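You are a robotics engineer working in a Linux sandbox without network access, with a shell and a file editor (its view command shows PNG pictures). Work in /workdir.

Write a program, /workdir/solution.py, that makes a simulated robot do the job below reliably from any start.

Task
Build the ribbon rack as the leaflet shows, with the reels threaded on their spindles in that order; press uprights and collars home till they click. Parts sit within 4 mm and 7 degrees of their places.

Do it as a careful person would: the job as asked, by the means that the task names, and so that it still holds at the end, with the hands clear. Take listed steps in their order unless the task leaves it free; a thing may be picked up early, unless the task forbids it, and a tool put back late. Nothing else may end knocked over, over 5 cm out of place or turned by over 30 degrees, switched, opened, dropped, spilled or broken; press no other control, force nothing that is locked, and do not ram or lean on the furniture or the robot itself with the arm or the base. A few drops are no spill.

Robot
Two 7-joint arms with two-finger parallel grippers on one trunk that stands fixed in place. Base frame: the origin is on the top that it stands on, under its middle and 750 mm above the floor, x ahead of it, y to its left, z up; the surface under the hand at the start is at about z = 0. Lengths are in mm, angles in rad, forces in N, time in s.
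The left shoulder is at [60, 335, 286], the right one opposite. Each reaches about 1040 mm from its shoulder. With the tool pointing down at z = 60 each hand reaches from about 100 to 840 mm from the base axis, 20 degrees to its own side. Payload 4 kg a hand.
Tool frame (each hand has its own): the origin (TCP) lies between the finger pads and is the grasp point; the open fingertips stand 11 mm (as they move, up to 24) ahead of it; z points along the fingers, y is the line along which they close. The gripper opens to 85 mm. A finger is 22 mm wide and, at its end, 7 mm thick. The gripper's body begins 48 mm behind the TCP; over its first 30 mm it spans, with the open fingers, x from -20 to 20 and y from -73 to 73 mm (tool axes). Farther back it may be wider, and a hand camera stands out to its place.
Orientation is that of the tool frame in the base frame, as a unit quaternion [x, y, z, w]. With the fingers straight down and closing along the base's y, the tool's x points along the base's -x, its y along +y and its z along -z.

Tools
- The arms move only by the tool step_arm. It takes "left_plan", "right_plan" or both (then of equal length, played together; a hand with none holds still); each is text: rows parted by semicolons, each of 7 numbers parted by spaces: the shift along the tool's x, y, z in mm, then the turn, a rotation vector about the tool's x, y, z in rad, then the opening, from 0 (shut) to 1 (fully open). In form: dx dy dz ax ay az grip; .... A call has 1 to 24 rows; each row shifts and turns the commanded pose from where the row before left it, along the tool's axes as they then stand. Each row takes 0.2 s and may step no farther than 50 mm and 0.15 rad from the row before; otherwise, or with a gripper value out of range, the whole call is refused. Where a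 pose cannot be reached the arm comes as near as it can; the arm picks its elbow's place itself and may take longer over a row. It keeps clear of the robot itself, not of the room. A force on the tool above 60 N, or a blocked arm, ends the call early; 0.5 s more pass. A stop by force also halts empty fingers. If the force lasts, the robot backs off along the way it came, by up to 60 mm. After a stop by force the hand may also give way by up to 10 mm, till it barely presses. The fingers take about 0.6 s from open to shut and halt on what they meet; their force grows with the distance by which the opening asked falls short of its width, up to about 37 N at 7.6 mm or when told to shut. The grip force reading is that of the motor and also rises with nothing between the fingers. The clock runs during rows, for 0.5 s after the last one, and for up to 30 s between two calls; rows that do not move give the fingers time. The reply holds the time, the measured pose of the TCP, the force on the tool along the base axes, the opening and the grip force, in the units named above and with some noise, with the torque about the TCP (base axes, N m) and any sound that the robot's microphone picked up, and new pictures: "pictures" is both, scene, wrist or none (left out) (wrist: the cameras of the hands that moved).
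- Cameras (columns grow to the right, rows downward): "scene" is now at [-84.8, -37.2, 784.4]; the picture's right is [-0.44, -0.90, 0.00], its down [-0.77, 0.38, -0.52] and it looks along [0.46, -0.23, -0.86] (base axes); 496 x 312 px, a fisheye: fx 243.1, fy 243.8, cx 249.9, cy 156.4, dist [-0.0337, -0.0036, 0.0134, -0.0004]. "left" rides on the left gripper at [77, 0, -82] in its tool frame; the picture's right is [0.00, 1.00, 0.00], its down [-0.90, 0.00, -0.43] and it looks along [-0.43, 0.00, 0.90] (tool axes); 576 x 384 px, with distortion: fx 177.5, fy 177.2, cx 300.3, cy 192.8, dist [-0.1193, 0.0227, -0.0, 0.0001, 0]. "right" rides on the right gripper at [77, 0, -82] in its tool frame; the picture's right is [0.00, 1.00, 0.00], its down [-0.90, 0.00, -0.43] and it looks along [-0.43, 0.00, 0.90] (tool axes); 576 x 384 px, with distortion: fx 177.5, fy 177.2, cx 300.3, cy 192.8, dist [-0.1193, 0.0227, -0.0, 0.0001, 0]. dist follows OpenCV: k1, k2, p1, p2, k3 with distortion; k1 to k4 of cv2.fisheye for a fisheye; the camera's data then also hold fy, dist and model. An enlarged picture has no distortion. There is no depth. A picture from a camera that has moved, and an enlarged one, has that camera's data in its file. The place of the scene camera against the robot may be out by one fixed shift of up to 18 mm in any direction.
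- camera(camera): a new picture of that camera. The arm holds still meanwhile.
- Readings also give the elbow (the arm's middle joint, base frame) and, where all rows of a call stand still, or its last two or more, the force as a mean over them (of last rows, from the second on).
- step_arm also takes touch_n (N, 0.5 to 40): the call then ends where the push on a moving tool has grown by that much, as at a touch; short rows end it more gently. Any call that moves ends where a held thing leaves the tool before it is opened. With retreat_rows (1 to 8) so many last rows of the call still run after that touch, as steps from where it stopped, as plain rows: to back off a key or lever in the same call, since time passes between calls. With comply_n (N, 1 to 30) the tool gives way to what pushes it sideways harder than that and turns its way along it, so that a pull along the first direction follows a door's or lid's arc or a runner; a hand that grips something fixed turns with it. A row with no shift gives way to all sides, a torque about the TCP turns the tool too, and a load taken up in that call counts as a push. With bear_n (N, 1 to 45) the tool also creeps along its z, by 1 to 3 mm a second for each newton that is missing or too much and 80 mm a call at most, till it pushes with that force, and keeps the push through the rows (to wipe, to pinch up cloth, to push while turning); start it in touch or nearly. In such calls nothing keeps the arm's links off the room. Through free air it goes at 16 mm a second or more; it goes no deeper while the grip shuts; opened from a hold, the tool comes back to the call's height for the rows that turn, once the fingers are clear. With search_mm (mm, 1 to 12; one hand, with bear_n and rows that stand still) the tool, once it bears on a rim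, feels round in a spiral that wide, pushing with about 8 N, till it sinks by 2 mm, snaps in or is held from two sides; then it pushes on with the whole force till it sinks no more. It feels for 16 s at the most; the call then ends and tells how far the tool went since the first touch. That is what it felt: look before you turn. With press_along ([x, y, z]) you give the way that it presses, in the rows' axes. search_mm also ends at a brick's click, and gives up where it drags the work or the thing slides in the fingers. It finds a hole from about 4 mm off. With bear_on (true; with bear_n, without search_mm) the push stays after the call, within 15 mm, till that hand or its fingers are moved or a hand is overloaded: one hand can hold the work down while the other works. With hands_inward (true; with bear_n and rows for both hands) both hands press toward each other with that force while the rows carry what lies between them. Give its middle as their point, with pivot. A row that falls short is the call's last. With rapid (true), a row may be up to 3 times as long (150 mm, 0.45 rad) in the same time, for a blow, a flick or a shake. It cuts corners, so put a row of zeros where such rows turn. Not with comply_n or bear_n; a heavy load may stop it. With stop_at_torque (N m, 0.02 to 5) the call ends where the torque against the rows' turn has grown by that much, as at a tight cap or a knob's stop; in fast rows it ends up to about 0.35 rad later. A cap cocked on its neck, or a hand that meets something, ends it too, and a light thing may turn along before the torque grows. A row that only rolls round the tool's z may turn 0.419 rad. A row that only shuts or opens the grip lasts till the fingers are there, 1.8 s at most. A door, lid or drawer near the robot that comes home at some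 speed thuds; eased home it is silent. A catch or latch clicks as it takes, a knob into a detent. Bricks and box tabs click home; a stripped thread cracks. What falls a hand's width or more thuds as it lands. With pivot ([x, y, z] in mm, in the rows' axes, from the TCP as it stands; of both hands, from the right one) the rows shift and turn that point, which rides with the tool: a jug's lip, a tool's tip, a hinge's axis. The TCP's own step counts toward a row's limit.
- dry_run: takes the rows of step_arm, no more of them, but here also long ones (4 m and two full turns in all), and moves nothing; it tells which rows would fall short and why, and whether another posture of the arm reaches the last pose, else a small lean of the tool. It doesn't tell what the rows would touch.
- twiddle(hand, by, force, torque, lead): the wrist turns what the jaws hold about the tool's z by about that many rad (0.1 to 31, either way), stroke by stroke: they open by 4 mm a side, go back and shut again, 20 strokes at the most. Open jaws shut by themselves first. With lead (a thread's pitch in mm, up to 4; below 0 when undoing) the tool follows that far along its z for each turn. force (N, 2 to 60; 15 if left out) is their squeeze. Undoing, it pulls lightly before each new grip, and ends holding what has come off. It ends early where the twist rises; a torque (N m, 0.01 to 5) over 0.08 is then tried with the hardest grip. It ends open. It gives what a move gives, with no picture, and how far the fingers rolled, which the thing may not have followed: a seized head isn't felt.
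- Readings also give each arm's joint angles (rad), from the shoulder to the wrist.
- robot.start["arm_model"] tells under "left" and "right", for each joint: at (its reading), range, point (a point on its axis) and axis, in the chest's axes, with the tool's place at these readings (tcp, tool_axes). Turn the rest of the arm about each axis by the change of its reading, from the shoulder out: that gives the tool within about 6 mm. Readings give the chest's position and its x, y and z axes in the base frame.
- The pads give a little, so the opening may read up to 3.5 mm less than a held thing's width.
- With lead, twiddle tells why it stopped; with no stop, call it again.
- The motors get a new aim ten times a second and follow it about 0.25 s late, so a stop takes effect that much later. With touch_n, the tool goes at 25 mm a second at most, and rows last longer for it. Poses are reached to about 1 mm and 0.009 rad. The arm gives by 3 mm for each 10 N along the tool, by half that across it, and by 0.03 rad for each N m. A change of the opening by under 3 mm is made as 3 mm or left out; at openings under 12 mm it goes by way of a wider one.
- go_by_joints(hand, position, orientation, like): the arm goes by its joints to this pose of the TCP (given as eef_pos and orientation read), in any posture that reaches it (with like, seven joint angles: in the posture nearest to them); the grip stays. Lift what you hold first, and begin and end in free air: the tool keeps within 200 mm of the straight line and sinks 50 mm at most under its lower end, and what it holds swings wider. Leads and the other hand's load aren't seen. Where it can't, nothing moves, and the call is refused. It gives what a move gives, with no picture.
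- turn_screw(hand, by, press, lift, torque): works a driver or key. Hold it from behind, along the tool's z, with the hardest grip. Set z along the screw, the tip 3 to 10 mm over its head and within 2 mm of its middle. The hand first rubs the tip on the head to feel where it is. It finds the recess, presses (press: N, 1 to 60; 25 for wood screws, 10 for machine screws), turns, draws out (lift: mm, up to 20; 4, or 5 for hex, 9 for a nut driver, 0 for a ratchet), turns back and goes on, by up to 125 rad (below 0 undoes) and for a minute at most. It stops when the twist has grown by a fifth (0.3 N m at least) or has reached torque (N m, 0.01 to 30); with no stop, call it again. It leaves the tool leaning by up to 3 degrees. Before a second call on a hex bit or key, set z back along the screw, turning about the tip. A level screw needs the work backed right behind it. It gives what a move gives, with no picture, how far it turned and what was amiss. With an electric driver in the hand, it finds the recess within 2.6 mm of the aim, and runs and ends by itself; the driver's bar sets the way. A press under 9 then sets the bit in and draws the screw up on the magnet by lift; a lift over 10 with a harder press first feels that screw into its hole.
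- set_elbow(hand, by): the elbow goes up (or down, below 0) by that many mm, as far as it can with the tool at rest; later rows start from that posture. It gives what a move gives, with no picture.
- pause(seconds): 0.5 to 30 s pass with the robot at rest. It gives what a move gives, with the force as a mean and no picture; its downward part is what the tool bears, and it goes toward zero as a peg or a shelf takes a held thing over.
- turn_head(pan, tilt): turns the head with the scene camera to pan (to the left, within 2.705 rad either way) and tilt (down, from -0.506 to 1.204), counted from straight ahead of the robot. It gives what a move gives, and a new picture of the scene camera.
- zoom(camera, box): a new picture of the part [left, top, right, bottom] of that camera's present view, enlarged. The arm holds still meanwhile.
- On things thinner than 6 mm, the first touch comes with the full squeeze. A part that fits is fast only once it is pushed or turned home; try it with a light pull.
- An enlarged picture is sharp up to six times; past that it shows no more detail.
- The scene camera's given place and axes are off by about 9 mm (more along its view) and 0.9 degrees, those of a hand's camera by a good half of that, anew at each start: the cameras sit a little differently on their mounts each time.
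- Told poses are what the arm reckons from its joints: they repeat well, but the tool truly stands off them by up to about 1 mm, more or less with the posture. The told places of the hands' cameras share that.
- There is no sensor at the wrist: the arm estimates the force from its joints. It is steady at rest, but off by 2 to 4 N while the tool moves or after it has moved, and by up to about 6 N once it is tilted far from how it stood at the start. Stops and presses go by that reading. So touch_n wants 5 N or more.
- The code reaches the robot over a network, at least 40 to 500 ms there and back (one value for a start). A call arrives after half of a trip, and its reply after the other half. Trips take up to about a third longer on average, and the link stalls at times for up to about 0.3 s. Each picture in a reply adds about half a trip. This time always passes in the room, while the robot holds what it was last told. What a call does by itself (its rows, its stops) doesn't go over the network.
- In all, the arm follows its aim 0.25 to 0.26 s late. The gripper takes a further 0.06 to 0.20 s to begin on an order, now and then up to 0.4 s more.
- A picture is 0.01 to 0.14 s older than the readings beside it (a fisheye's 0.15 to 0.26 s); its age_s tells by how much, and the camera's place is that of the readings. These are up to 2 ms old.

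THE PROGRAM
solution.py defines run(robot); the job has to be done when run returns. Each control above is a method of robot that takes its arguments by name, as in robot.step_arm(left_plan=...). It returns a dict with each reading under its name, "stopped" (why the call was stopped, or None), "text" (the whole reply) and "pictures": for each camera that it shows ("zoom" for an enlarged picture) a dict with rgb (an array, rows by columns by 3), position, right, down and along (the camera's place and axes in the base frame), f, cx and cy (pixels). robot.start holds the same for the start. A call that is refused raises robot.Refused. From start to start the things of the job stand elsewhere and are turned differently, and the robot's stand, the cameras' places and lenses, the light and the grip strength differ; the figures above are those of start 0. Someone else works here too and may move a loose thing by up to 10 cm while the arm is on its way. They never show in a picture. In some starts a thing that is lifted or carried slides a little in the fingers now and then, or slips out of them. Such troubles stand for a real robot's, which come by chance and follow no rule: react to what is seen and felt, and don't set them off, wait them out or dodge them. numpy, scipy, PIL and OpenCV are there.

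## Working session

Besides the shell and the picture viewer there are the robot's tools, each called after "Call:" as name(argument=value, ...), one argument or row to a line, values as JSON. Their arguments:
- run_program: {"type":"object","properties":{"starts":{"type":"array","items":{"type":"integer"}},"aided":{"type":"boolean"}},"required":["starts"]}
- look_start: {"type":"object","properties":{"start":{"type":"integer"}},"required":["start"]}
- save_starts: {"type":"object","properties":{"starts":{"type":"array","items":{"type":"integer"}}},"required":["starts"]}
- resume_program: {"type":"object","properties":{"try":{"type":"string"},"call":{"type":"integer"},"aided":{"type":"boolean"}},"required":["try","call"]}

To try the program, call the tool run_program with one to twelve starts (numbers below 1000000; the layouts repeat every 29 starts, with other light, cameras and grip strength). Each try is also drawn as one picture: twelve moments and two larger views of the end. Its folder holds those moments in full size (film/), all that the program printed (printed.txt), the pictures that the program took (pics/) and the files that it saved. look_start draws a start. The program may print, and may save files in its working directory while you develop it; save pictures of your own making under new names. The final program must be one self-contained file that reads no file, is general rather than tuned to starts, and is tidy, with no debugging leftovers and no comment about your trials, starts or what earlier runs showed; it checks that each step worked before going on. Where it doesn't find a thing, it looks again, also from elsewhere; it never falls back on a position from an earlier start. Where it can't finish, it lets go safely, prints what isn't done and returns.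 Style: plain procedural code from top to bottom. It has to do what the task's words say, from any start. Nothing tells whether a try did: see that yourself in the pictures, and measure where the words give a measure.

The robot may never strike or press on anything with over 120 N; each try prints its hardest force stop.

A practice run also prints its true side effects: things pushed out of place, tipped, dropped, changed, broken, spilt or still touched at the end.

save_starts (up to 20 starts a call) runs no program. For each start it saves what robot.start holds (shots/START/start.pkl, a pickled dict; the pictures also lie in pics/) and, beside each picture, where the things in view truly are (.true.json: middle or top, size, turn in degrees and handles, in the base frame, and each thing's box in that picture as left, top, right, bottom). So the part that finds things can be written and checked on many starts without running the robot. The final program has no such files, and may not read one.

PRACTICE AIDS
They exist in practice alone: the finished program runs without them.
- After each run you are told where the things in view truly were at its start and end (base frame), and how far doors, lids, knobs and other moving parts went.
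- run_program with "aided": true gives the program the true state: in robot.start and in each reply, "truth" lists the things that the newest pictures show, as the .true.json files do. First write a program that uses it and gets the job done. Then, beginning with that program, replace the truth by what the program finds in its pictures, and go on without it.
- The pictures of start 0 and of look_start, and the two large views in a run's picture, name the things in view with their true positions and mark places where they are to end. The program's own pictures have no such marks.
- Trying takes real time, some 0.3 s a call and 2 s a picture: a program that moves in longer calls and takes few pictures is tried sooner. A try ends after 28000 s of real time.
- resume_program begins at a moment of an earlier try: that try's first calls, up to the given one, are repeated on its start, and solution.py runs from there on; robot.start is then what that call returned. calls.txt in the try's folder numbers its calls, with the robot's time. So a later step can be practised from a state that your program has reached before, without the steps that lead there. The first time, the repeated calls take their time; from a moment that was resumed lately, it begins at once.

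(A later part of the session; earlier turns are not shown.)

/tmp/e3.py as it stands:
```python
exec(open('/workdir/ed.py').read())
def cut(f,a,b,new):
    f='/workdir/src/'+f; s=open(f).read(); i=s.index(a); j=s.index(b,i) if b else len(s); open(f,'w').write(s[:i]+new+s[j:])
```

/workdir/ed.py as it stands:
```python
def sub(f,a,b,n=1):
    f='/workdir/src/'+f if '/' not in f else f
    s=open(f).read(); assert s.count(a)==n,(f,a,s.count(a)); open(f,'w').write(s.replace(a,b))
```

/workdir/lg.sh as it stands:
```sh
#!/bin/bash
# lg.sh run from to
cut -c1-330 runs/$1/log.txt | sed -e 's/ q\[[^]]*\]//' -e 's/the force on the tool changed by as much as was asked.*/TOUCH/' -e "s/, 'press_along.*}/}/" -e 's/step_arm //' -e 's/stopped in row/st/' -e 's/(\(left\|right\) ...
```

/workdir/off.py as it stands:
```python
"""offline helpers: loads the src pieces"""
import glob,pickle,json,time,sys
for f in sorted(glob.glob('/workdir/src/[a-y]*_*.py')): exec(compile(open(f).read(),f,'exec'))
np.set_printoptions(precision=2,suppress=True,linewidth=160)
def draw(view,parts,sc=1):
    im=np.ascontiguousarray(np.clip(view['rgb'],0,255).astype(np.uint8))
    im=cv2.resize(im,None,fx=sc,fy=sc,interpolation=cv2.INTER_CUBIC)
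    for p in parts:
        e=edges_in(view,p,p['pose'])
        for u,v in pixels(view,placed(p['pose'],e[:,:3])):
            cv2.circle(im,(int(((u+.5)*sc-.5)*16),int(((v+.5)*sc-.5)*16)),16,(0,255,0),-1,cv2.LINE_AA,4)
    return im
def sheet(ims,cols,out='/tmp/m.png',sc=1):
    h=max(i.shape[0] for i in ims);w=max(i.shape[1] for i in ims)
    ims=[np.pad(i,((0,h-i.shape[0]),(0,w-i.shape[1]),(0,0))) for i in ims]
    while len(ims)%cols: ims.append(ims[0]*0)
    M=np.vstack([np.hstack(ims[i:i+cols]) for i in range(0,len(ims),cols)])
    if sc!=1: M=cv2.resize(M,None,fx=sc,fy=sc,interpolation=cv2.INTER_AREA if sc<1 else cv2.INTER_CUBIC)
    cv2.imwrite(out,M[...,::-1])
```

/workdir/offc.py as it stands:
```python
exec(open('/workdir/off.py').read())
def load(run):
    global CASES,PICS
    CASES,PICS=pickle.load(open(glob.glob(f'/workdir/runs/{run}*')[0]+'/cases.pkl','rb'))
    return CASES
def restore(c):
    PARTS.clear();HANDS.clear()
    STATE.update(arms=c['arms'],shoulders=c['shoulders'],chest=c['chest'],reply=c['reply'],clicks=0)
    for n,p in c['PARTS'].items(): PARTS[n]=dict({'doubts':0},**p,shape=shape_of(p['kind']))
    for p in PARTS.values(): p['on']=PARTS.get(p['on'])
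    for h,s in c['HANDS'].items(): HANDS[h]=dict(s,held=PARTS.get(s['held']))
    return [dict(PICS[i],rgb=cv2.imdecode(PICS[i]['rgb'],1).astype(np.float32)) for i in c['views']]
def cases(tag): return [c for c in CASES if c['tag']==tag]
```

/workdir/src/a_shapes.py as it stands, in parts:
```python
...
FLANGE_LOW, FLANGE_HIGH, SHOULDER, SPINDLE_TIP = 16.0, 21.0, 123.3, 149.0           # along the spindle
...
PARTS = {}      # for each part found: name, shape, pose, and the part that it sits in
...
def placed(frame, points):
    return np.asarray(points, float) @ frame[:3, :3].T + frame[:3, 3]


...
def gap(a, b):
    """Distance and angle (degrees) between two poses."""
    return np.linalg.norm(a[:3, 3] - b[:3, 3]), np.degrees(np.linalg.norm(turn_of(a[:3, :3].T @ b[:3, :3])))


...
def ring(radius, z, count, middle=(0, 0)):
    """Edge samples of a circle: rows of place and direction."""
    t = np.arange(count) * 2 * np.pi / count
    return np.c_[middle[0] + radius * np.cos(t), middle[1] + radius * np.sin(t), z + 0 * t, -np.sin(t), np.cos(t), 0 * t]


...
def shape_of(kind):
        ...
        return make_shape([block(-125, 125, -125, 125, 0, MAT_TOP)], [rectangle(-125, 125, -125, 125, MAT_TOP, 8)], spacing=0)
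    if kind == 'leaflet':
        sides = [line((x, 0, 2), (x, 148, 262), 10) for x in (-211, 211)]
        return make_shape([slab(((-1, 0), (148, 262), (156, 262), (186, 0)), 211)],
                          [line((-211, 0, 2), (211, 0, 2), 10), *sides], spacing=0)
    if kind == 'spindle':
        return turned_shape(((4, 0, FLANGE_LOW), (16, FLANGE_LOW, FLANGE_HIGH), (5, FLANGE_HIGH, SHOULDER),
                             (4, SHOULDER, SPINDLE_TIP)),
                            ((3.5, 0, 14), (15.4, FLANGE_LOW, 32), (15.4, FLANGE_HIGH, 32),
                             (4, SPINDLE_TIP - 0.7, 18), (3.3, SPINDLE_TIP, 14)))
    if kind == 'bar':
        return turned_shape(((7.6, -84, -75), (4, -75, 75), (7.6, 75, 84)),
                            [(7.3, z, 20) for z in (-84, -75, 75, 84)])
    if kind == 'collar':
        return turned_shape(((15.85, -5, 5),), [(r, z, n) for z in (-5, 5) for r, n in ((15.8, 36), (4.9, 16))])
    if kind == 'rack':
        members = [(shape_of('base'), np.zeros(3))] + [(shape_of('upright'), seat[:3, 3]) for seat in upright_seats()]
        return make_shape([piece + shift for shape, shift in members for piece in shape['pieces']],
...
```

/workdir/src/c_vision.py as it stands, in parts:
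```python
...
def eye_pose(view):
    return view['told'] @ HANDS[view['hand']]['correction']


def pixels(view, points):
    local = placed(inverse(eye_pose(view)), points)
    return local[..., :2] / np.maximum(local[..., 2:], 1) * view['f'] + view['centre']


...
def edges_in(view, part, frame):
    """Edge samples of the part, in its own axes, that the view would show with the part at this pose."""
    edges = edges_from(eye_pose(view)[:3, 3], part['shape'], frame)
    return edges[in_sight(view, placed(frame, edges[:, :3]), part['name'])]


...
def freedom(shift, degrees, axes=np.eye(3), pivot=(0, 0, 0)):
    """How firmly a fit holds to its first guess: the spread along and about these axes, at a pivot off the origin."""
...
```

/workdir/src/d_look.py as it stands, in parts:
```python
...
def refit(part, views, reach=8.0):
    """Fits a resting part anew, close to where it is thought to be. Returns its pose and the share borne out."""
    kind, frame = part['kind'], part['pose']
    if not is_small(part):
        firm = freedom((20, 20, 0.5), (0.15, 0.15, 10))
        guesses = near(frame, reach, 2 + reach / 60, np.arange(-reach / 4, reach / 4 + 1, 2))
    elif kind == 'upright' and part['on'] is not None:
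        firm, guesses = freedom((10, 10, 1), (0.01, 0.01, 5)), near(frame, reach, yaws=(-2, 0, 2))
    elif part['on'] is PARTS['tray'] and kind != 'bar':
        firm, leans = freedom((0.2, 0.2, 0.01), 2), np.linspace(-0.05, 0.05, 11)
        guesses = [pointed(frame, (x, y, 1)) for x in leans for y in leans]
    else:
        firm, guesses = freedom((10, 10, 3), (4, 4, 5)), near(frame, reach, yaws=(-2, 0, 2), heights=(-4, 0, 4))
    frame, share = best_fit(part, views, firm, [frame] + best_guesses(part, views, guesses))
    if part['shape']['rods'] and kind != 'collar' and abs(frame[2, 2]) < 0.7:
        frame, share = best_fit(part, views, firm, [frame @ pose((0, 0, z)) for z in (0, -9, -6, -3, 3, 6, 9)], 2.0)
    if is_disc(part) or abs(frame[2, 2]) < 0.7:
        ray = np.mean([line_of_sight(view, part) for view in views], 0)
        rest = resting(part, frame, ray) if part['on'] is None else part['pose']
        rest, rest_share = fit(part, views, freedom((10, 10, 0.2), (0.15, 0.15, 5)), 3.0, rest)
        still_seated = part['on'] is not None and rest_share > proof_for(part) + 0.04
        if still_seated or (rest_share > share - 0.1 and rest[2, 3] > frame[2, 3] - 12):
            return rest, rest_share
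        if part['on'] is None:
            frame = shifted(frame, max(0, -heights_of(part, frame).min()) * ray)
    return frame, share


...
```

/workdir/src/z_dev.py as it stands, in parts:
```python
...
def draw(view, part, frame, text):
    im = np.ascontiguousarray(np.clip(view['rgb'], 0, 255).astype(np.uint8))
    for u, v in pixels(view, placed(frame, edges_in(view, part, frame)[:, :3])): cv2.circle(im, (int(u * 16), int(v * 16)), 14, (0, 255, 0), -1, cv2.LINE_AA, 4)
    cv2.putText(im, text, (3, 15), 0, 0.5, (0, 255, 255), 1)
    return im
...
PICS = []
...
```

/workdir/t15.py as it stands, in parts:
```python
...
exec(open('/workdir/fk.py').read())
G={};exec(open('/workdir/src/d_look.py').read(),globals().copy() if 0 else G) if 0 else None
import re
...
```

```bash
cd /workdir && ./lg.sh 021_start3 76 95 | cut -c1-230; echo; ./lg.sh 021_start3 150 245 | grep -v '^  ' | cut -c1-200 | grep -v 'rest \(red\|orange\|yellow\|green\|blue\|purple\|pink\|white\|teal\|collar\)'
```

```text
  76 right 6r  t149.1 p[579.7, -135.0, 199.6] e[ 0.3  0.4 -0.4] F[-0.8, 0.9, 1.2] w85.3 
[77 t149.1] fit 27 k29 c77 rest collar 2 0.91 d[ 0.   0.  -0.3] r[-1.  -3.3 -0. ] at [ 556.  -215.3   13.1]
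[77 t149.1] fit 28 k30 c77 close collar 2 0.92 d[-0.5 -0.1  2.1] r[-0.  -0.   1.1] at [ 556.  -215.3   13.1]
[77 t149.1] colour [46.4  4.2 31.6]
[77 t149.1] fit 29 k30 c77 close collar 2 0.90 d[-0.5 -0.1  2.1] r[-0.  -0.   1.1] at [ 556.  -215.3   13.1]
[77 t149.1] colour [47.9  5.1 29.5]
[77 t149.1] close collar 2 True 2
[77 t149.1] stock 31 LOST [] {'upright 1': ([480.0, -352.0, 69.0], 0), 'spindle 1': ([471.0, -283.0, 83.0], 0), 'upright 2': ([485.0, -412.0, 69.0], 0), 'spindle 2': ([465.0, -223.0, 83.0], 0), 'orange': ([703.0, 289.0, 10.0], 0),
[77 t149.1] grip case 32 upright 1 right pitch 0 z 70 cpu 0.8
  78 right 3r  t152.6 p[579.7, -135.1, 199.4] e[ 0.3  0.3 -0.6] F[-0.7, 1.1, 1.2] w23.5 
  79 right 13r  t155.9 p[496.7, -254.9, 200.3] e[0.8 0.5 0.3] F[-1.1, 0.2, 0.6] w23.5 
  80 right 13r  t159.0 p[425.7, -356.3, 160.7] e[ 0.5  0.6 -0.2] F[-0.6, 1.0, 0.8] w23.5 
[81 t159.0] fit 30 k33 c81 rest tray 0.96 d[ 0.7 -0.6 -0.3] r[-0.1 -0.  -0.3] at [ 534.3 -312.7   -0.5]
[81 t159.0] fit 31 k34 c81 rest upright 1 0.84 d[0.  0.2 0.8] r[-0.  0. -0.] at [ 480.4 -352.2   21.3]
  82 right 2r  t160.2 p[426.7, -356.3, 125.8] e[ 1.1  0.3 -0.5] F[-1.7, 0.8, 0.9] w23.5 
  83 right 12r {'touch_n': 6.0} t163.2 p[426.3, -356.0, 91.0] e[ 0.7  0.7 -0.3] F[-0.8, 0.7, 1.8] w23.5 
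  84 right 3r  t164.7 p[426.3, -356.1, 91.2] e[ 0.7  0.6 -0.1] F[-1.2, 0.2, 3.1] w11.9 
  85 right 6r  t166.5 p[426.2, -355.8, 120.9] e[ 0.6  0.9 -0.4] F[-0.4, 0.1, -1.1] w11.9 
  86 right 14r  t170.1 p[473.5, -224.0, 269.9] e[-0.   1.1 -1.4] F[-0.6, 0.8, 0.5] w11.9 
  87 right 13r  t173.2 p[514.2, -115.2, 115.5] e[ 0.8  0.3 -0.5] F[-0.8, 1.1, 1.1] w11.9 
[88 t173.2] fit 32 k35 c88 held upright 1 0.82 d[-0.9 -1.3  3.7] r[-1.5  0.1 -0. ] at [517.6 -61.7  49.1]
[89 t173.2] fit 33 k36 c89 rest base 0.92 d[0.1 0.2 0.3] r[-0.  -0.  -0.1] at [583.2 -65.4   0.3]
  90 right 1r  t174.4 p[514.3, -114.7, 110.6] e[ 0.1  0.8 -0.7] F[-0.6, 1.5, 1.1] w11.9 
  91 right 1r  t175.1 p[514.5, -115.7, 110.6] e[ 0.3 -0.2 -0.7] F[-0.7, 0.4, 0.8] w11.9 
  92 right 8r {'touch_n': 6} t176.6 p[514.9, -115.6, 105.8] e[ 0.7 -0.1 16.5] F[-0.9, -0.1, 2.2] w11.9 st 5 : TOUCH
  93 right 7r {'touch_n': 11} t178.1 p[514.9, -115.6, 105.4] e[ 0.7 -0.1 16.1] F[-1.7, 0.5, 0.5] w11.9 st 5 : TOUCH
  94 right 3r {'bear_n': 9, 'search_mm': 4} t196.5 p[512.6, -116.2, 93.2] e[ -1.6  -0.7 -12.2] F[0.2, -4.1, 9.1] w11.9 the right tool went since the first touch: [-1.9, -0.5, -2.4]
  95 right 2r {'touch_n': 9} t197.7 p[513.0, -116.3, 93.2] e[ 0.4 -0.1  8.5] F[-0.7, -0.6, 1.6] w11.9 st 2 : TOUCH

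[151 t264.0] look_round case 38 8
[151 t264.0] fit 35 k39 c151 rest base 0.96 d[-0.9  0.8 -0.1] r[ 0.   0.  -0.1] at [583.1 -66.5   0.1]
[151 t264.0] fit 36 k40 c151 rest tray 0.97 d[-0.4  0.9 -0. ] r[0.  0.  0.2] at [ 533.8 -311.8   -0.5]
[151 t264.0] fit 37 k41 c151 rest mat 0.88 d[-0.2  0.3  0. ] r[ 0.  -0.   0.3] at [537.6 211.1   0.2]
[151 t264.0] fit 38 k42 c151 rest upright 1 0.61 d[ 3.7 -4.9 -5.4] r[ 0.3 -0.5 -1.8] at [522.2 -66.   18.8]
[151 t264.0] fit 39 k43 c151 rest upright 1 0.77 d[0.7 2.  5.4] r[ 3.5 -0.4 -0.2] at [519.2 -59.2  29.6]
[151 t264.0] fit 40 k44 c151 rest spindle 1 0.86 d[-0.1 -0.   0. ] r[ 0.1 -0.2  0. ] at [ 471.4 -282.9    8.5]
[151 t264.0] fit 41 k45 c151 rest upright 2 0.88 d[-0.1  0.1  0.2] r[ 0.  -0.   0.1] at [ 485.3 -412.    20.8]
[151 t264.0] fit 42 k46 c151 rest spindle 2 0.88 d[-0.1  0.1  0. ] r[-0.1 -0.2  0. ] at [ 466.4 -223.     8.4]
[151 t264.0] fit 52 k56 c151 rest bar 0.91 d[-0.6  0.5  0.2] r[-0.  -0.  -0.1] at [ 685.7 -294.2   11.8]
[151 t264.0] stock 59 LOST [] {'upright 1': ([519.0, -61.0, 72.0], 0), 'spindle 1': ([472.0, -283.0, 83.0], 0), 'upright 2': ([485.0, -412.0, 69.0], 0), 'spindle 2': ([467.0, -223.0, 83.0], 0), 'orang
[151 t264.0] grip case 60 upright 1 right pitch 0 z 66 cpu 0.1
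[158 t279.8] fit 55 k61 c158 rest upright 1 0.68 d[-1.1 -4.1  2.8] r[ 0.4 -0.1 -0. ] at [517.4 -65.3  27. ]
[158 t279.8] grip case 62 upright 1 right pitch 0 z 66 cpu 0.0
[161 t281.9] fit 56 k63 c161 rest upright 1 0.71 d[0.7 0.5 0.7] r[ 0.8 -0.4 -0. ] at [518.2 -64.8  27.6]
[167 t290.1] fit 57 k64 c167 held upright 1 0.80 d[-0.1  7.5  6.2] r[ 3.5 -0.3 -0. ] at [518.4 -53.3  51.9]
[168 t290.1] fit 58 k65 c168 rest base 0.97 d[-0.3 -0.1  0.1] r[ 0. -0. -0.] at [583.7 -67.4   0.2]
[170 t291.3] fit 59 k66 c170 held upright 1 0.83 d[ 0.1  1.4 -1.1] r[ 1.7 -0.2 -0. ] at [518.4 -60.   44.9]
[171 t291.3] fit 60 k67 c171 rest base 0.89 d[ 0.4  0.1 -0. ] r[ 0.  -0.   0.1] at [584.1 -67.3   0.2]
[179 t300.3] fit 61 k68 c179 rest base 0.90 d[ 0.3 -0.   0.1] r[ 0. -0. -0.] at [584.4 -67.3   0.4]
[179 t300.3] grip case 69 upright 2 right pitch 0 z 66 cpu 0.1
[182 t306.6] fit 62 k70 c182 rest tray 0.97 d[ 0.   0.1 -0.1] r[-0.  -0.1  0.1] at [ 534.3 -312.6   -0.6]
[182 t306.6] fit 63 k71 c182 rest upright 2 0.83 d[ 0.4 -0.   1.1] r[ 0.  -0.  -0.2] at [ 485.9 -412.1   21.6]
[188 t318.9] fit 64 k72 c188 held upright 2 0.82 d[-0.6  0.6  0.2] r[-0.3  0.  -0. ] at [649.7 -72.6  47.6]
[189 t318.9] fit 65 k73 c189 rest base 0.80 d[-0.3 -0.1 -0.3] r[ 0. -0. -0.] at [584.1 -67.4   0. ]
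[199 t331.5] fit 66 k74 c199 rest base 0.89 d[-0.1  0.1 -0.2] r[ 0.  -0.  -0.1] at [584.  -67.3  -0.2]
[199 t331.5] grip case 75 spindle 2 right pitch 55 z 59 cpu 2.4
[199 t331.5] grip case 76 spindle 2 right pitch 55 z 59 cpu 2.0
[202 t344.4] fit 67 k77 c202 rest tray 0.96 d[ 0.3 -1.   0. ] r[ 0.1  0.  -0. ] at [ 534.6 -313.6   -0.6]
[202 t344.4] fit 68 k78 c202 rest spindle 2 0.91 d[ 0.  0. -0.] r[-1.3 -0.9 -0. ] at [ 466.8 -223.9    8.4]
[210 t358.2] fit 69 k79 c210 held spindle 2 0.47 d[ -0.6 -74.4  -9.8] r[12.  -0.1 -0. ] at [ 594.8 -342.5   48. ]
[215 t366.8] grip case 80 red left pitch 27 z 14 cpu 0.8
[227 t392.1] fit 71 k82 c227 held red 0.97 d[-0.2 -0.2  0.1] r[-1.9 -0.7 -0.4] at [ 466.9 -229.5  177. ]
[228 t392.1] fit 72 k83 c228 rest spindle 1 0.65 d[-0.2 -0.   0. ] r[-2.3 -0.4 -0. ] at [ 471.7 -283.8    8.4]
[239 t420.3] fit 73 k84 c239 held red 0.97 d[ 0.2 -0.   0.4] r[-7.4  2.1  0.2] at [ 481.  -221.4  176.3]
[240 t420.3] fit 74 k85 c240 rest spindle 1 0.89 d[-0.2  0.1  0. ] r[ 1.8  0.6 -0. ] at [ 471.5 -283.7    8.4]
[240 t420.3] TROUBLE there is no way to carry the red
[243 t429.9] fit 75 k86 c243 held red 0.97 d[ 0.2  0.5 -0. ] r[-0.1 -0.   0.2] at [453.7 212.6  48.4]
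```

```bash
cd /workdir && cat sh2.py; python3 sh2.py 2 1.3 021_start3:72,74 ; grep -h -A1 "w0.0 $" /dev/null; for r in runs/01[6-9]* runs/02*; do grep "10r {'touch_n': 6.0}" $r/log.txt | grep -E "w0.0|w1[12]\.[0-9]" | sed -E 's/.*e\[ *[-0-9.]+ +[-0-9.]+ +([-0-9.]+) *\].* (w[0-9.]+) .*/\2:\1/' ; done | sort | uniq -c | tr '\n' ' '
```

```text
import sys,pickle,cv2,numpy as np,glob
# sh2.py cols scale run:idx,idx ...
cols=int(sys.argv[1]);sc=float(sys.argv[2]);ims=[]
for a in sys.argv[3:]:
    r,idx=a.split(':');S=pickle.load(open(glob.glob(f'runs/{r}')[0]+'/sheet.pkl','rb'))
    ims+=[cv2.resize(cv2.imdecode(S[int(i)],1),(int(576*sc),int(384*sc)),interpolation=cv2.INTER_AREA if sc<1 else cv2.INTER_CUBIC) for i in idx.split(',')]
while len(ims)%cols: ims.append(ims[0]*0)
cv2.imwrite('/tmp/m.png',np.vstack([np.hstack(ims[i:i+cols]) for i in range(0,len(ims),cols)]))
      1 w0.0:0.1       1 w0.0:13.       2 w0.0:13.2       3 w0.0:13.3       4 w0.0:13.4       1 w0.0:13.5       1 w0.0:13.6       2 w0.0:4.4       3 w0.0:4.5       1 w0.0:4.7       3 w0.0:4.8       1 w0.0:4.9       2 w0.0:5.1       1 w0.0:5.2       2 w0.0:5.3       1 w0.0:5.5       1 w11.5:3.9       1 w11.5:4.       1 w11.5:4.2       3 w11.5:4.3       3 w11.5:4.6       5 w11.5:4.7       1 w11.5:4.9       1 w11.5:5.       1 w11.5:5.1       1 w11.6:4.1       1 w11.6:4.6       1 w11.6:5.       1 w11.7:4.1       1 w11.7:4.2       1 w11.8:4.7       1 w11.8:5.3       2 w11.9:4.9       1 w12.0:4.       1 w12.0:4.3       1 w12.0:4.4       1 w12.0:4.5       1 w12.0:4.8       1 w12.0:5.       1 w12.2:4.5       1 w12.2:4.6       1 w12.2:4.8       1 w12.2:5.4       1 w12.3:4.3       1 w12.3:4.4       1 w12.4:5.1       1 w12.5:35.6       1 w12.5:4.7       1 w12.5:5.1 
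```

View /tmp/m.png

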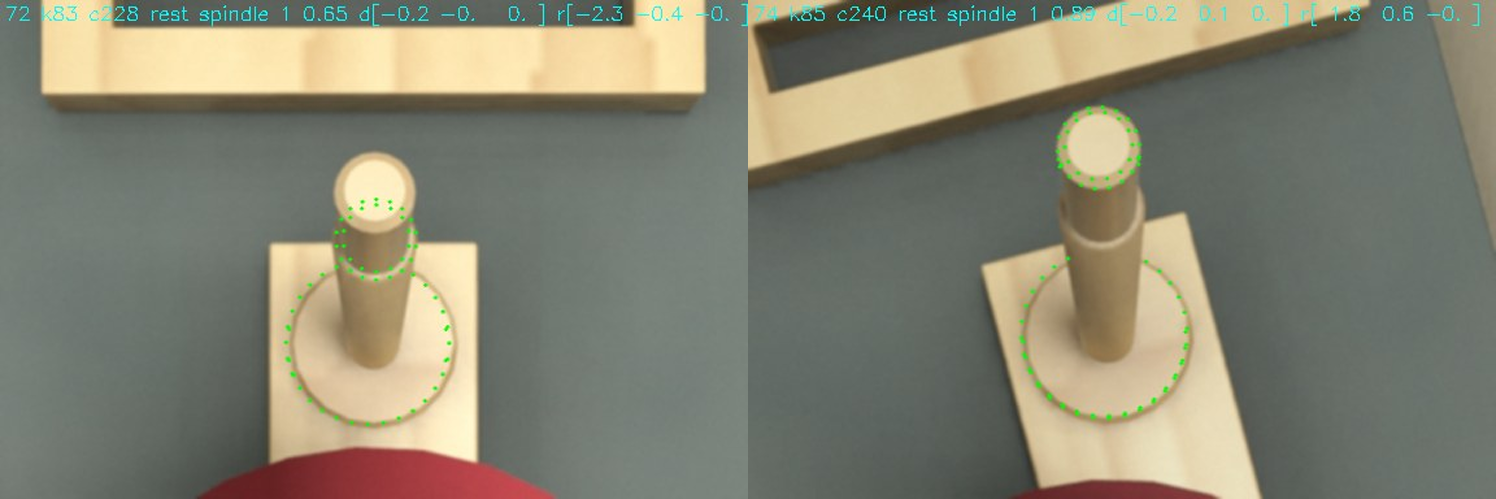

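```bash
cd /workdir && for r in runs/01[6-9]* runs/02*; do grep "10r {'touch_n': 6.0}" $r/log.txt | grep -E "w0.0" | grep -E " 13\.[0-9 ]*\] F" | sed -E "s|^|$r |" | cut -c1-130; done; cat > t27.py <<'E'
"""standing spindle fits"""
exec(open('/workdir/offc.py').read())
rows=[]
old=shape_of('spindle')
new=dict(old,edges=np.vstack([old['edges'],ring(4.9,SHOULDER-0.3,20)]))
for d in sorted(glob.glob('runs/019*/cases.pkl')+glob.glob('runs/02*/cases.pkl'))[int(sys.argv[1])::2]:
    run=d.split('/')[1];CASES,PICS=pickle.load(open(d,'rb'))
    for k,c in enumerate(CASES):
        P=c['PARTS']
        if c['tag']=='refit' and c['name'] in P and c['name'].startswith('spindle') and P[c['name']]['on']=='tray':
            r=[]
            for s in (old,new):
                V=restore(c);p=PARTS[c['name']];p['shape']=s
                r.append(refit(p,V))
            rows.append((run,k,gap(eye_pose(V[0]),p['pose'])[0]>340,r[0][1],r[1][1],np.linalg.norm(placed(r[0][0],149*Z)-placed(r[1][0],149*Z))))
pickle.dump(rows,open(f'/tmp/bar{sys.argv[1]}.pkl','wb'))
E
(python3 t27.py 0 & python3 t27.py 1; wait); python3 - <<'E'
import pickle,numpy as np
np.set_printoptions(precision=2,suppress=True,linewidth=200)
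R=pickle.load(open('/tmp/bar0.pkl','rb'))+pickle.load(open('/tmp/bar1.pkl','rb'))
for far in (0,1):
    r=np.array([x[3:] for x in R if x[2]==far]);print(far,len(r),np.percentile(r,[0,2,5,25,50,100],axis=0).T)
print([(x[0],x[1],int(x[2]),*np.round(x[3:],2).tolist()) for x in R if min(x[3:5])<.72 or x[5]>1])
E
```

```text
runs/019_start3   119 step_arm right 10r {'touch_n': 6.0} t217.8 p[650.2, -57.6, 116.0] e[ 0.1  0.5 13.4] F[-1.3, 0.2, 2.3] w0.0 q
runs/019_start3   135 step_arm right 10r {'touch_n': 6.0} t237.5 p[650.3, -58.0, 116.1] e[ 0.2  0.1 13.5] F[-1.0, 0.4, 0.3] w0.0 q
runs/019_start3   177 step_arm left 10r {'touch_n': 6.0} t295.8 p[650.1, -57.6, 115.9] e[ 0.   0.5 13.3] F[2.7, 1.2, 1.8] w0.0 q[ 
runs/019_start3   220 step_arm left 10r {'touch_n': 6.0} t383.8 p[650.4, -57.3, 116.2] e[ 0.3  0.8 13.6] F[-0.3, 2.0, -0.3] w0.0 q
runs/019_start3   263 step_arm left 10r {'touch_n': 6.0} t447.3 p[650.8, -58.2, 115.9] e[ 0.7 -0.1 13.3] F[0.5, 2.1, 1.4] w0.0 q[ 
runs/019_start3   306 step_arm left 10r {'touch_n': 6.0} t511.3 p[651.1, -59.1, 115.9] e[ 1.  -1.  13.3] F[1.9, 0.8, 0.8] w0.0 q[ 
runs/019_start3   350 step_arm left 10r {'touch_n': 6.0} t571.8 p[649.9, -59.1, 116.0] e[-0.2 -1.  13.4] F[1.4, 0.2, 1.0] w0.0 q[ 
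runs/019_start3   394 step_arm left 10r {'touch_n': 6.0} t648.3 p[650.6, -59.3, 116.0] e[ 0.5 -1.2 13.4] F[1.0, 1.8, 1.8] w0.0 q[ 
runs/020_start9   145 step_arm right 10r {'touch_n': 6.0} t353.7 p[535.9, -167.5, 115.7] e[ 1.2 -0.3 13.4] F[-1.5, 0.5, 0.9] w0.0 
runs/020_start9   160 step_arm right 10r {'touch_n': 6.0} t373.9 p[534.7, -166.8, 115.5] e[-0.   0.4 13.2] F[-1.0, 0.7, 0.2] w0.0 
runs/021_start3   107 step_arm right 10r {'touch_n': 6.0} t212.0 p[519.6, -49.7, 115.9] e[-0.1 -1.2 13. ] F[0.3, 0.5, 2.9] w0.0 q[
runs/021_start3   122 step_arm right 10r {'touch_n': 6.0} t230.0 p[520.5, -48.8, 116.1] e[ 0.8 -0.3 13.2] F[0.0, 0.6, 3.0] w0.0 q[
0 217 [[0.34 0.47 0.51 0.8  0.9  0.97]
 [0.32 0.49 0.58 0.81 0.88 0.96]
 [0.   0.   0.01 0.05 0.11 9.55]]
1 126 [[ 0.16  0.2   0.22  0.39  0.66  0.97]
 [ 0.18  0.19  0.21  0.39  0.67  0.95]
 [ 0.    0.    0.02  0.06  0.2  19.77]]
[('019_start1', 11, 1, 0.42, 0.41, 0.36), ('019_start1', 12, 1, 0.38, 0.36, 0.16), ('019_start1', 13, 1, 0.23, 0.2, 9.33), ('019_start1', 15, 1, 0.55, 0.54, 4.66), ('019_start1', 16, 1, 0.83, 0.79, 7.09), ('019_start1', 46, 0, 0.54, 0.53, 0.05), ('019_start1', 50, 1, 0.57, 0.57, 7.67), ('019_start1', 51, 1, 0.65, 0.67, 0.0), ('019_start1', 68, 0, 0.57, 0.59, 0.38), ('019_start1', 72, 1, 0.94, 0.9, 1.37), ('019_start1', 90, 0, 0.58, 0.6, 0.03), ('019_start1', 111, 0, 0.57, 0.59, 0.44), ('019_start1', 115, 1, 0.58, 0.59, 0.08), ('019_start1', 116, 1, 0.85, 0.82, 7.14), ('019_start1', 133, 0, 0.62, 0.63, 0.29), ('019_start1', 137, 1, 0.62, 0.64, 0.06), ('019_start1', 155, 0, 0.58, 0.6, 0.07), ('019_start1', 159, 1, 0.92, 0.89, 1.12), ('019_start1', 176, 0, 0.59, 0.59, 0.02), ('019_start13', 11, 1, 0.46, 0.37, 19.77), ('019_start13', 12, 1, 0.32, 0.36, 1.06), ('019_start13', 13, 1, 0.22, 0.21, 12.65), ('019_start13',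 15, 1, 0.55, 0.59, 5.31), ('019_start13', 46, 0, 0.71, 0.72, 0.54), ('019_start13', 88, 0, 0.87, 0.86, 3.75), ('019_start3', 63, 1, 0.97, 0.95, 2.37), ('019_start3', 138, 1, 0.95, 0.92, 1.15), ('019_start7', 11, 1, 0.35, 0.35, 10.41), ('019_start7', 12, 1, 0.34, 0.31, 4.94), ('019_start7', 13, 1, 0.2, 0.21, 10.19), ('019_start7', 90, 0, 0.34, 0.32, 0.11), ('019_start9', 11, 1, 0.4, 0.4, 0.13), ('019_start9', 12, 1, 0.32, 0.34, 2.48), ('019_start9', 13, 1, 0.16, 0.18, 6.85), ('020_start1', 11, 1, 0.4, 0.39, 0.21), ('020_start1', 12, 1, 0.39, 0.39, 0.02), ('020_start1', 13, 1, 0.22, 0.23, 7.94), ('020_start1', 15, 1, 0.52, 0.53, 7.52), ('020_start1', 16, 1, 0.82, 0.76, 6.18), ('020_start1', 52, 0, 0.83, 0.83, 2.97), ('020_start1', 59, 0, 0.8, 0.75, 3.21), ('020_start2', 13, 1, 0.82, 0.78, 6.72), ('020_start2', 44, 0, 0.82, 0.8, 5.19), ('020_start4', 11, 1, 0.41, 0.41, 1.11), ('020_start4', 12, 1, 0.44, 0.44, 0.04), ('020_start4', 13, 1, 0.21, 0.22, 0.42), ('020_start4', 50, 0, 0.84, 0.84, 1.34), ('020_start4', 99, 0, 0.92, 0.88, 2.31), ('020_start8', 11, 1, 0.36, 0.36, 0.04), ('020_start8', 12, 1, 0.27, 0.21, 5.55), ('020_start8', 13, 1, 0.29, 0.25, 0.11), ('020_start8', 57, 0, 0.66, 0.83, 0.35), ('020_start8', 97, 0, 0.85, 0.79, 3.1), ('020_start8', 101, 0, 0.64, 0.64, 0.08), ('020_start8', 119, 0, 0.57, 0.58, 0.13), ('021_start3', 83, 0, 0.65, 0.84, 4.75), ('019_start10', 13, 1, 0.37, 0.35, 0.18), ('019_start10', 14, 1, 0.34, 0.32, 13.27), ('019_start10', 15, 1, 0.35, 0.33, 0.56), ('019_start14', 11, 1, 0.49, 0.48, 0.05), ('019_start14', 12, 1, 0.45, 0.42, 1.57), ('019_start14', 13, 1, 0.24, 0.21, 7.18), ('019_start14', 15, 1, 0.84, 0.79, 4.03), ('019_start14', 45, 0, 0.64, 0.61, 0.03), ('019_start14', 66, 0, 0.6, 0.61, 0.05), ('019_start14', 70, 1, 0.91, 0.87, 2.78), ('019_start14',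 87, 0, 0.61, 0.61, 0.55), ('019_start14', 108, 0, 0.59, 0.58, 0.31), ('019_start14', 112, 1, 0.84, 0.79, 8.7), ('019_start14', 129, 0, 0.63, 0.62, 0.02), ('019_start14', 150, 0, 0.67, 0.65, 0.17), ('019_start14', 157, 0, 0.47, 0.58, 0.7), ('019_start14', 161, 1, 0.7, 0.67, 7.64), ('019_start14', 180, 0, 0.51, 0.59, 0.76), ('019_start14', 184, 1, 0.7, 0.71, 0.13), ('019_start14', 203, 0, 0.51, 0.61, 0.41), ('019_start14', 226, 0, 0.55, 0.6, 0.03), ('019_start14', 249, 0, 0.47, 0.59, 0.33), ('019_start14', 253, 1, 0.72, 0.7, 2.7), ('019_start14', 272, 0, 0.51, 0.59, 0.36), ('019_start14', 276, 1, 0.67, 0.66, 0.43), ('019_start14', 295, 0, 0.42, 0.59, 0.71), ('019_start5', 11, 1, 0.41, 0.4, 0.13), ('019_start5', 12, 1, 0.3, 0.34, 12.62), ('019_start5', 13, 1, 0.24, 0.21, 6.06), ('019_start5', 15, 1, 0.52, 0.5, 0.06), ('019_start5', 16, 1, 0.68, 0.69, 0.14), ('019_start5', 46, 0, 0.49, 0.5, 0.16), ('019_start5', 50, 1, 0.56, 0.58, 0.17), ('019_start5', 51, 1, 0.51, 0.55, 0.05), ('019_start5', 52, 1, 0.7, 0.7, 0.03), ('019_start5', 69, 0, 0.44, 0.46, 0.34), ('019_start5', 73, 1, 0.6, 0.6, 7.93), ('019_start5', 74, 1, 0.72, 0.73, 0.01), ('019_start5', 92, 0, 0.5, 0.52, 0.87), ('019_start5', 96, 1, 0.69, 0.69, 0.17), ('019_start5', 113, 0, 0.49, 0.51, 0.52), ('019_start5', 117, 1, 0.54, 0.54, 0.37), ('019_start5', 118, 1, 0.66, 0.67, 6.21), ('019_start5', 136, 0, 0.47, 0.49, 0.07), ('019_start5', 140, 1, 0.6, 0.61, 0.15), ('019_start5', 141, 1, 0.59, 0.62, 0.14), ('019_start5', 159, 0, 0.47, 0.48, 0.26), ('019_start5', 163, 1, 0.61, 0.58, 0.93), ('019_start5', 164, 1, 0.7, 0.66, 0.15), ('019_start5', 182, 0, 0.46, 0.49, 0.32), ('019_start8', 11, 1, 0.32, 0.32, 0.08), ('019_start8', 12, 1, 0.21, 0.24, 11.5), ('019_start8', 13, 1, 0.19, 0.19, 0.2), ('019_start8', 54, 0, 0.66, 0.73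, 0.02), ('020_start0', 11, 1, 0.41, 0.4, 10.27), ('020_start0', 12, 1, 0.41, 0.41, 0.07), ('020_start0', 13, 1, 0.18, 0.18, 0.05), ('020_start0', 15, 1, 0.87, 0.87, 2.33), ('020_start0', 45, 0, 0.83, 0.84, 3.81), ('020_start0', 48, 0, 0.82, 0.79, 1.41), ('020_start10', 13, 1, 0.38, 0.36, 0.03), ('020_start10', 14, 1, 0.35, 0.35, 1.56), ('020_start10', 15, 1, 0.37, 0.33, 0.94), ('020_start10', 90, 0, 0.86, 0.86, 9.55), ('020_start10', 114, 0, 0.71, 0.75, 0.05), ('020_start3', 44, 0, 0.87, 0.89, 8.17), ('020_start3', 48, 0, 0.68, 0.81, 0.06), ('020_start3', 89, 0, 0.63, 0.79, 9.11), ('020_start3', 93, 1, 0.83, 0.84, 1.61), ('020_start3', 105, 0, 0.67, 0.79, 0.12), ('020_start3', 125, 0, 0.76, 0.81, 1.2), ('020_start5', 11, 1, 0.35, 0.4, 7.29), ('020_start5', 12, 1, 0.27, 0.28, 7.28), ('020_start5', 13, 1, 0.22, 0.19, 7.87), ('020_start5', 15, 1, 0.54, 0.53, 0.05), ('020_start5', 79, 0, 0.67, 0.71, 0.35), ('021_start1', 11, 1, 0.39, 0.39, 0.03), ('021_start1', 12, 1, 0.41, 0.39, 0.1), ('021_start1', 13, 1, 0.24, 0.24, 8.26), ('021_start1', 15, 1, 0.56, 0.56, 4.02), ('021_start1', 55, 0, 0.85, 0.75, 4.94)]
```

```bash
cd /workdir && cat > t28.py <<'E'
exec(open('/workdir/offc.py').read())
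old=shape_of('spindle')
new=dict(old,edges=np.vstack([old['edges'],ring(4.9,SHOULDER-0.3,20)]))
ims=[]
for a in sys.argv[1:]:
    run,ks=a.split(':');CASES,PICS=pickle.load(open(f'runs/{run}/cases.pkl','rb'))
    for k in ks.split(','):
        c=CASES[int(k)];im=None
        for s,col in ((old,(0,255,0)),(new,(255,0,0))):
            V=restore(c);p=PARTS[c['name']];p['shape']=s;f,sh=refit(p,V)
            if im is None: im=draw(V[0],[])
            for u,v in pixels(V[0],placed(f,edges_in(V[0],p,f)[:,:3])): cv2.circle(im,(int(u*16),int(v*16)),20,col,-1,cv2.LINE_AA,4)
            cv2.putText(im,f'{run} {k} {sh:.2f}',(3,20+col[0]//10),0,.7,col,2)
        ims.append(im)
sheet(ims,3,sc=0.9)
E
python3 t28.py 020_start10:90 020_start3:44,89 020_start2:44 021_start1:55 020_start0:45 020_start8:101,119 019_start5:69
```

```text
(no output)
```

View /tmp/m.png

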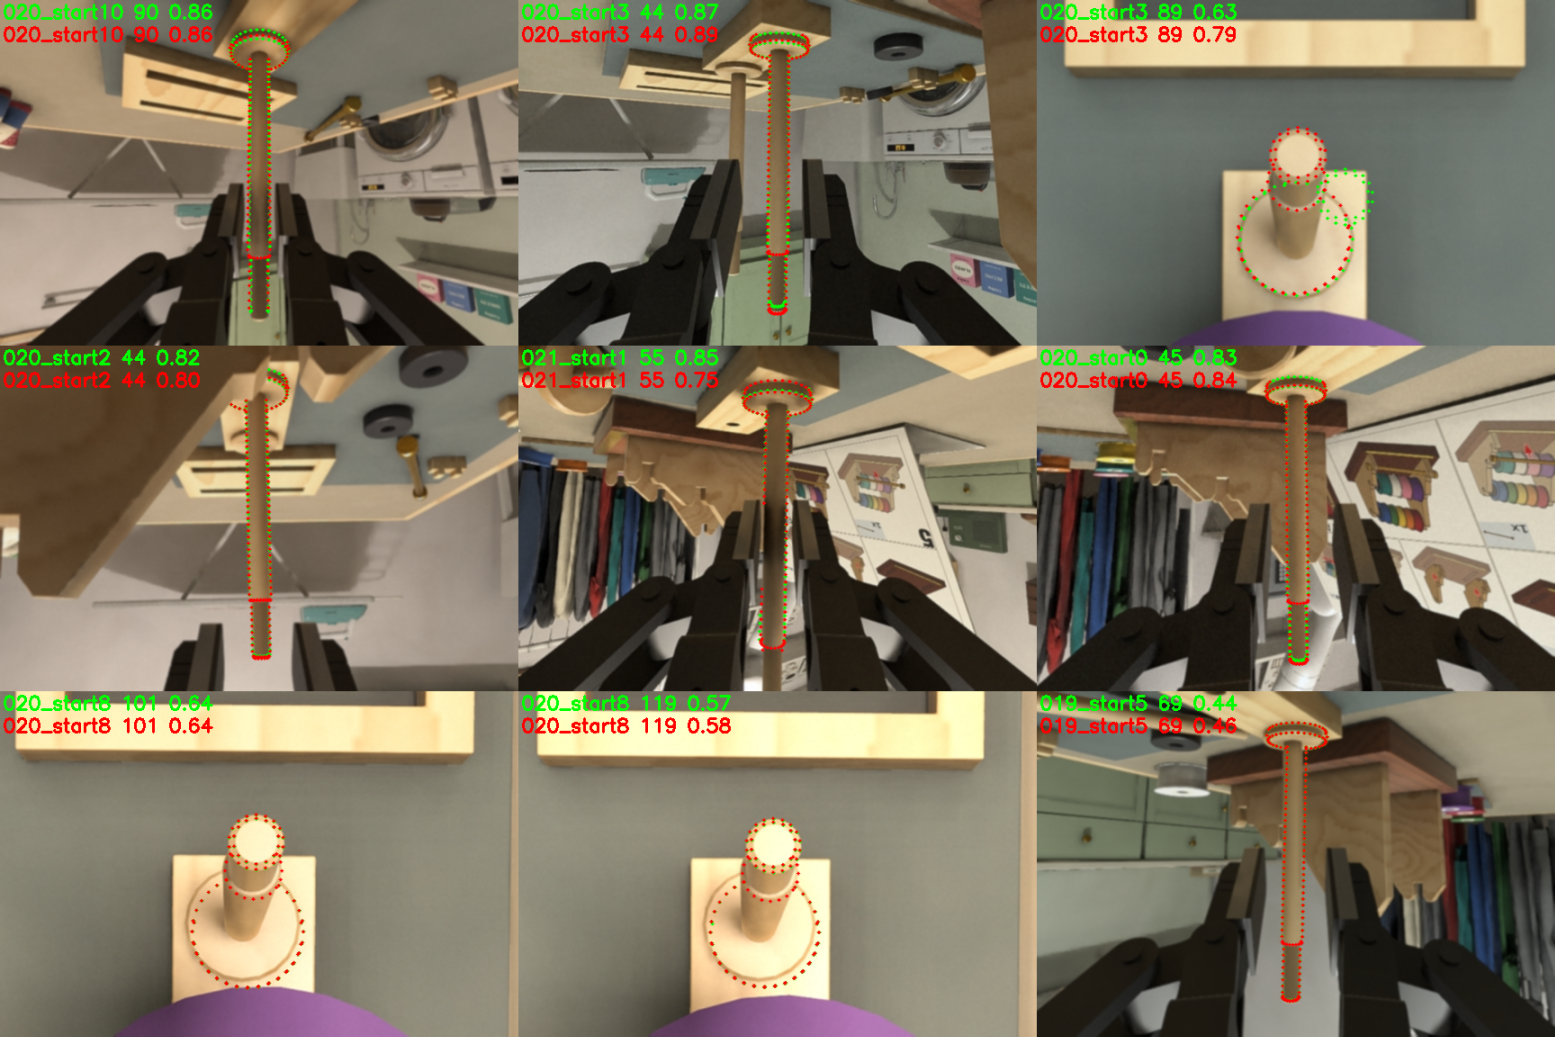

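```bash
cd /workdir && cat > /tmp/p.py <<'E'
exec(open('/tmp/e3.py').read())
sub('a_shapes.py',"""((3.5, 0, 14), (15.4, FLANGE_LOW, 32), (15.4, FLANGE_HIGH, 32),
                             (4, SPINDLE_TIP - 0.7, 18), (3.3, SPINDLE_TIP, 14)))""","""((3.5, 0, 14), (15.4, FLANGE_LOW, 32), (15.4, FLANGE_HIGH, 32), (4.9, SHOULDER - 0.3, 14),
                             (4, SPINDLE_TIP - 0.7, 22), (3.3, SPINDLE_TIP, 16)))""")
sub('d_look.py',"freedom((0.2, 0.2, 0.01), 2)","freedom((0.7, 0.7, 0.01), 2)")
E
python3 /tmp/p.py; sed -i 's/for s in (old,new):/for s in (old,):/; s/r\[0\]\[1\],r\[1\]\[1\],np.linalg.norm(.*$/r[0][1],angle_between(eye_pose(V[0])[:3,3]-p["pose"][:3,3],Z),gap(r[0][0],p["pose"])[0],angle_between(r[0][0][:3,2],Z)))/' t27.py; (python3 t27.py 0 & python3 t27.py 1; wait); python3 - <<'E'
import pickle,numpy as np
np.set_printoptions(precision=2,suppress=True,linewidth=200)
R=pickle.load(open('/tmp/bar0.pkl','rb'))+pickle.load(open('/tmp/bar1.pkl','rb'))
R=[x for x in R if x[0]>'020']
for top in (0,1):
    r=np.array([x[3:] for x in R if not x[2] and (x[4]<20)==top]);print(top,len(r),np.percentile(r,[0,2,5,25,50,100],axis=0).T)
print([(x[0][2:],x[1],*np.round(x[3:4],2).tolist()) for x in R if x[3]<.76 and not x[2]])
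print(np.sort([x[3] for x in R if x[2]]))
E
```

```text
0 27 [[ 0.75  0.75  0.77  0.82  0.84  0.92]
 [51.32 52.01 53.36 61.32 62.66 70.9 ]
 [ 0.03  0.04  0.06  0.15  0.29  0.64]
 [ 0.14  0.17  0.24  0.57  0.9   2.65]]
1 110 [[0.75 0.77 0.79 0.91 0.93 0.97]
 [1.73 2.96 3.91 5.91 6.52 9.05]
 [0.02 0.2  0.31 0.61 0.85 2.47]
 [0.03 0.1  0.15 0.33 0.53 1.09]]
[('0_start10', 114, 0.75), ('0_start5', 69, 0.75), ('1_start1', 55, 0.75)]
[0.18 0.2  0.21 0.25 0.27 0.28 0.28 0.29 0.35 0.36 0.36 0.38 0.4  0.4  0.41 0.41 0.41 0.42 0.42 0.42 0.44 0.55 0.6  0.63 0.76 0.79 0.81 0.82 0.82 0.84 0.84 0.84 0.85 0.86 0.88 0.88 0.89 0.89 0.9
 0.91 0.91 0.92 0.94]
```

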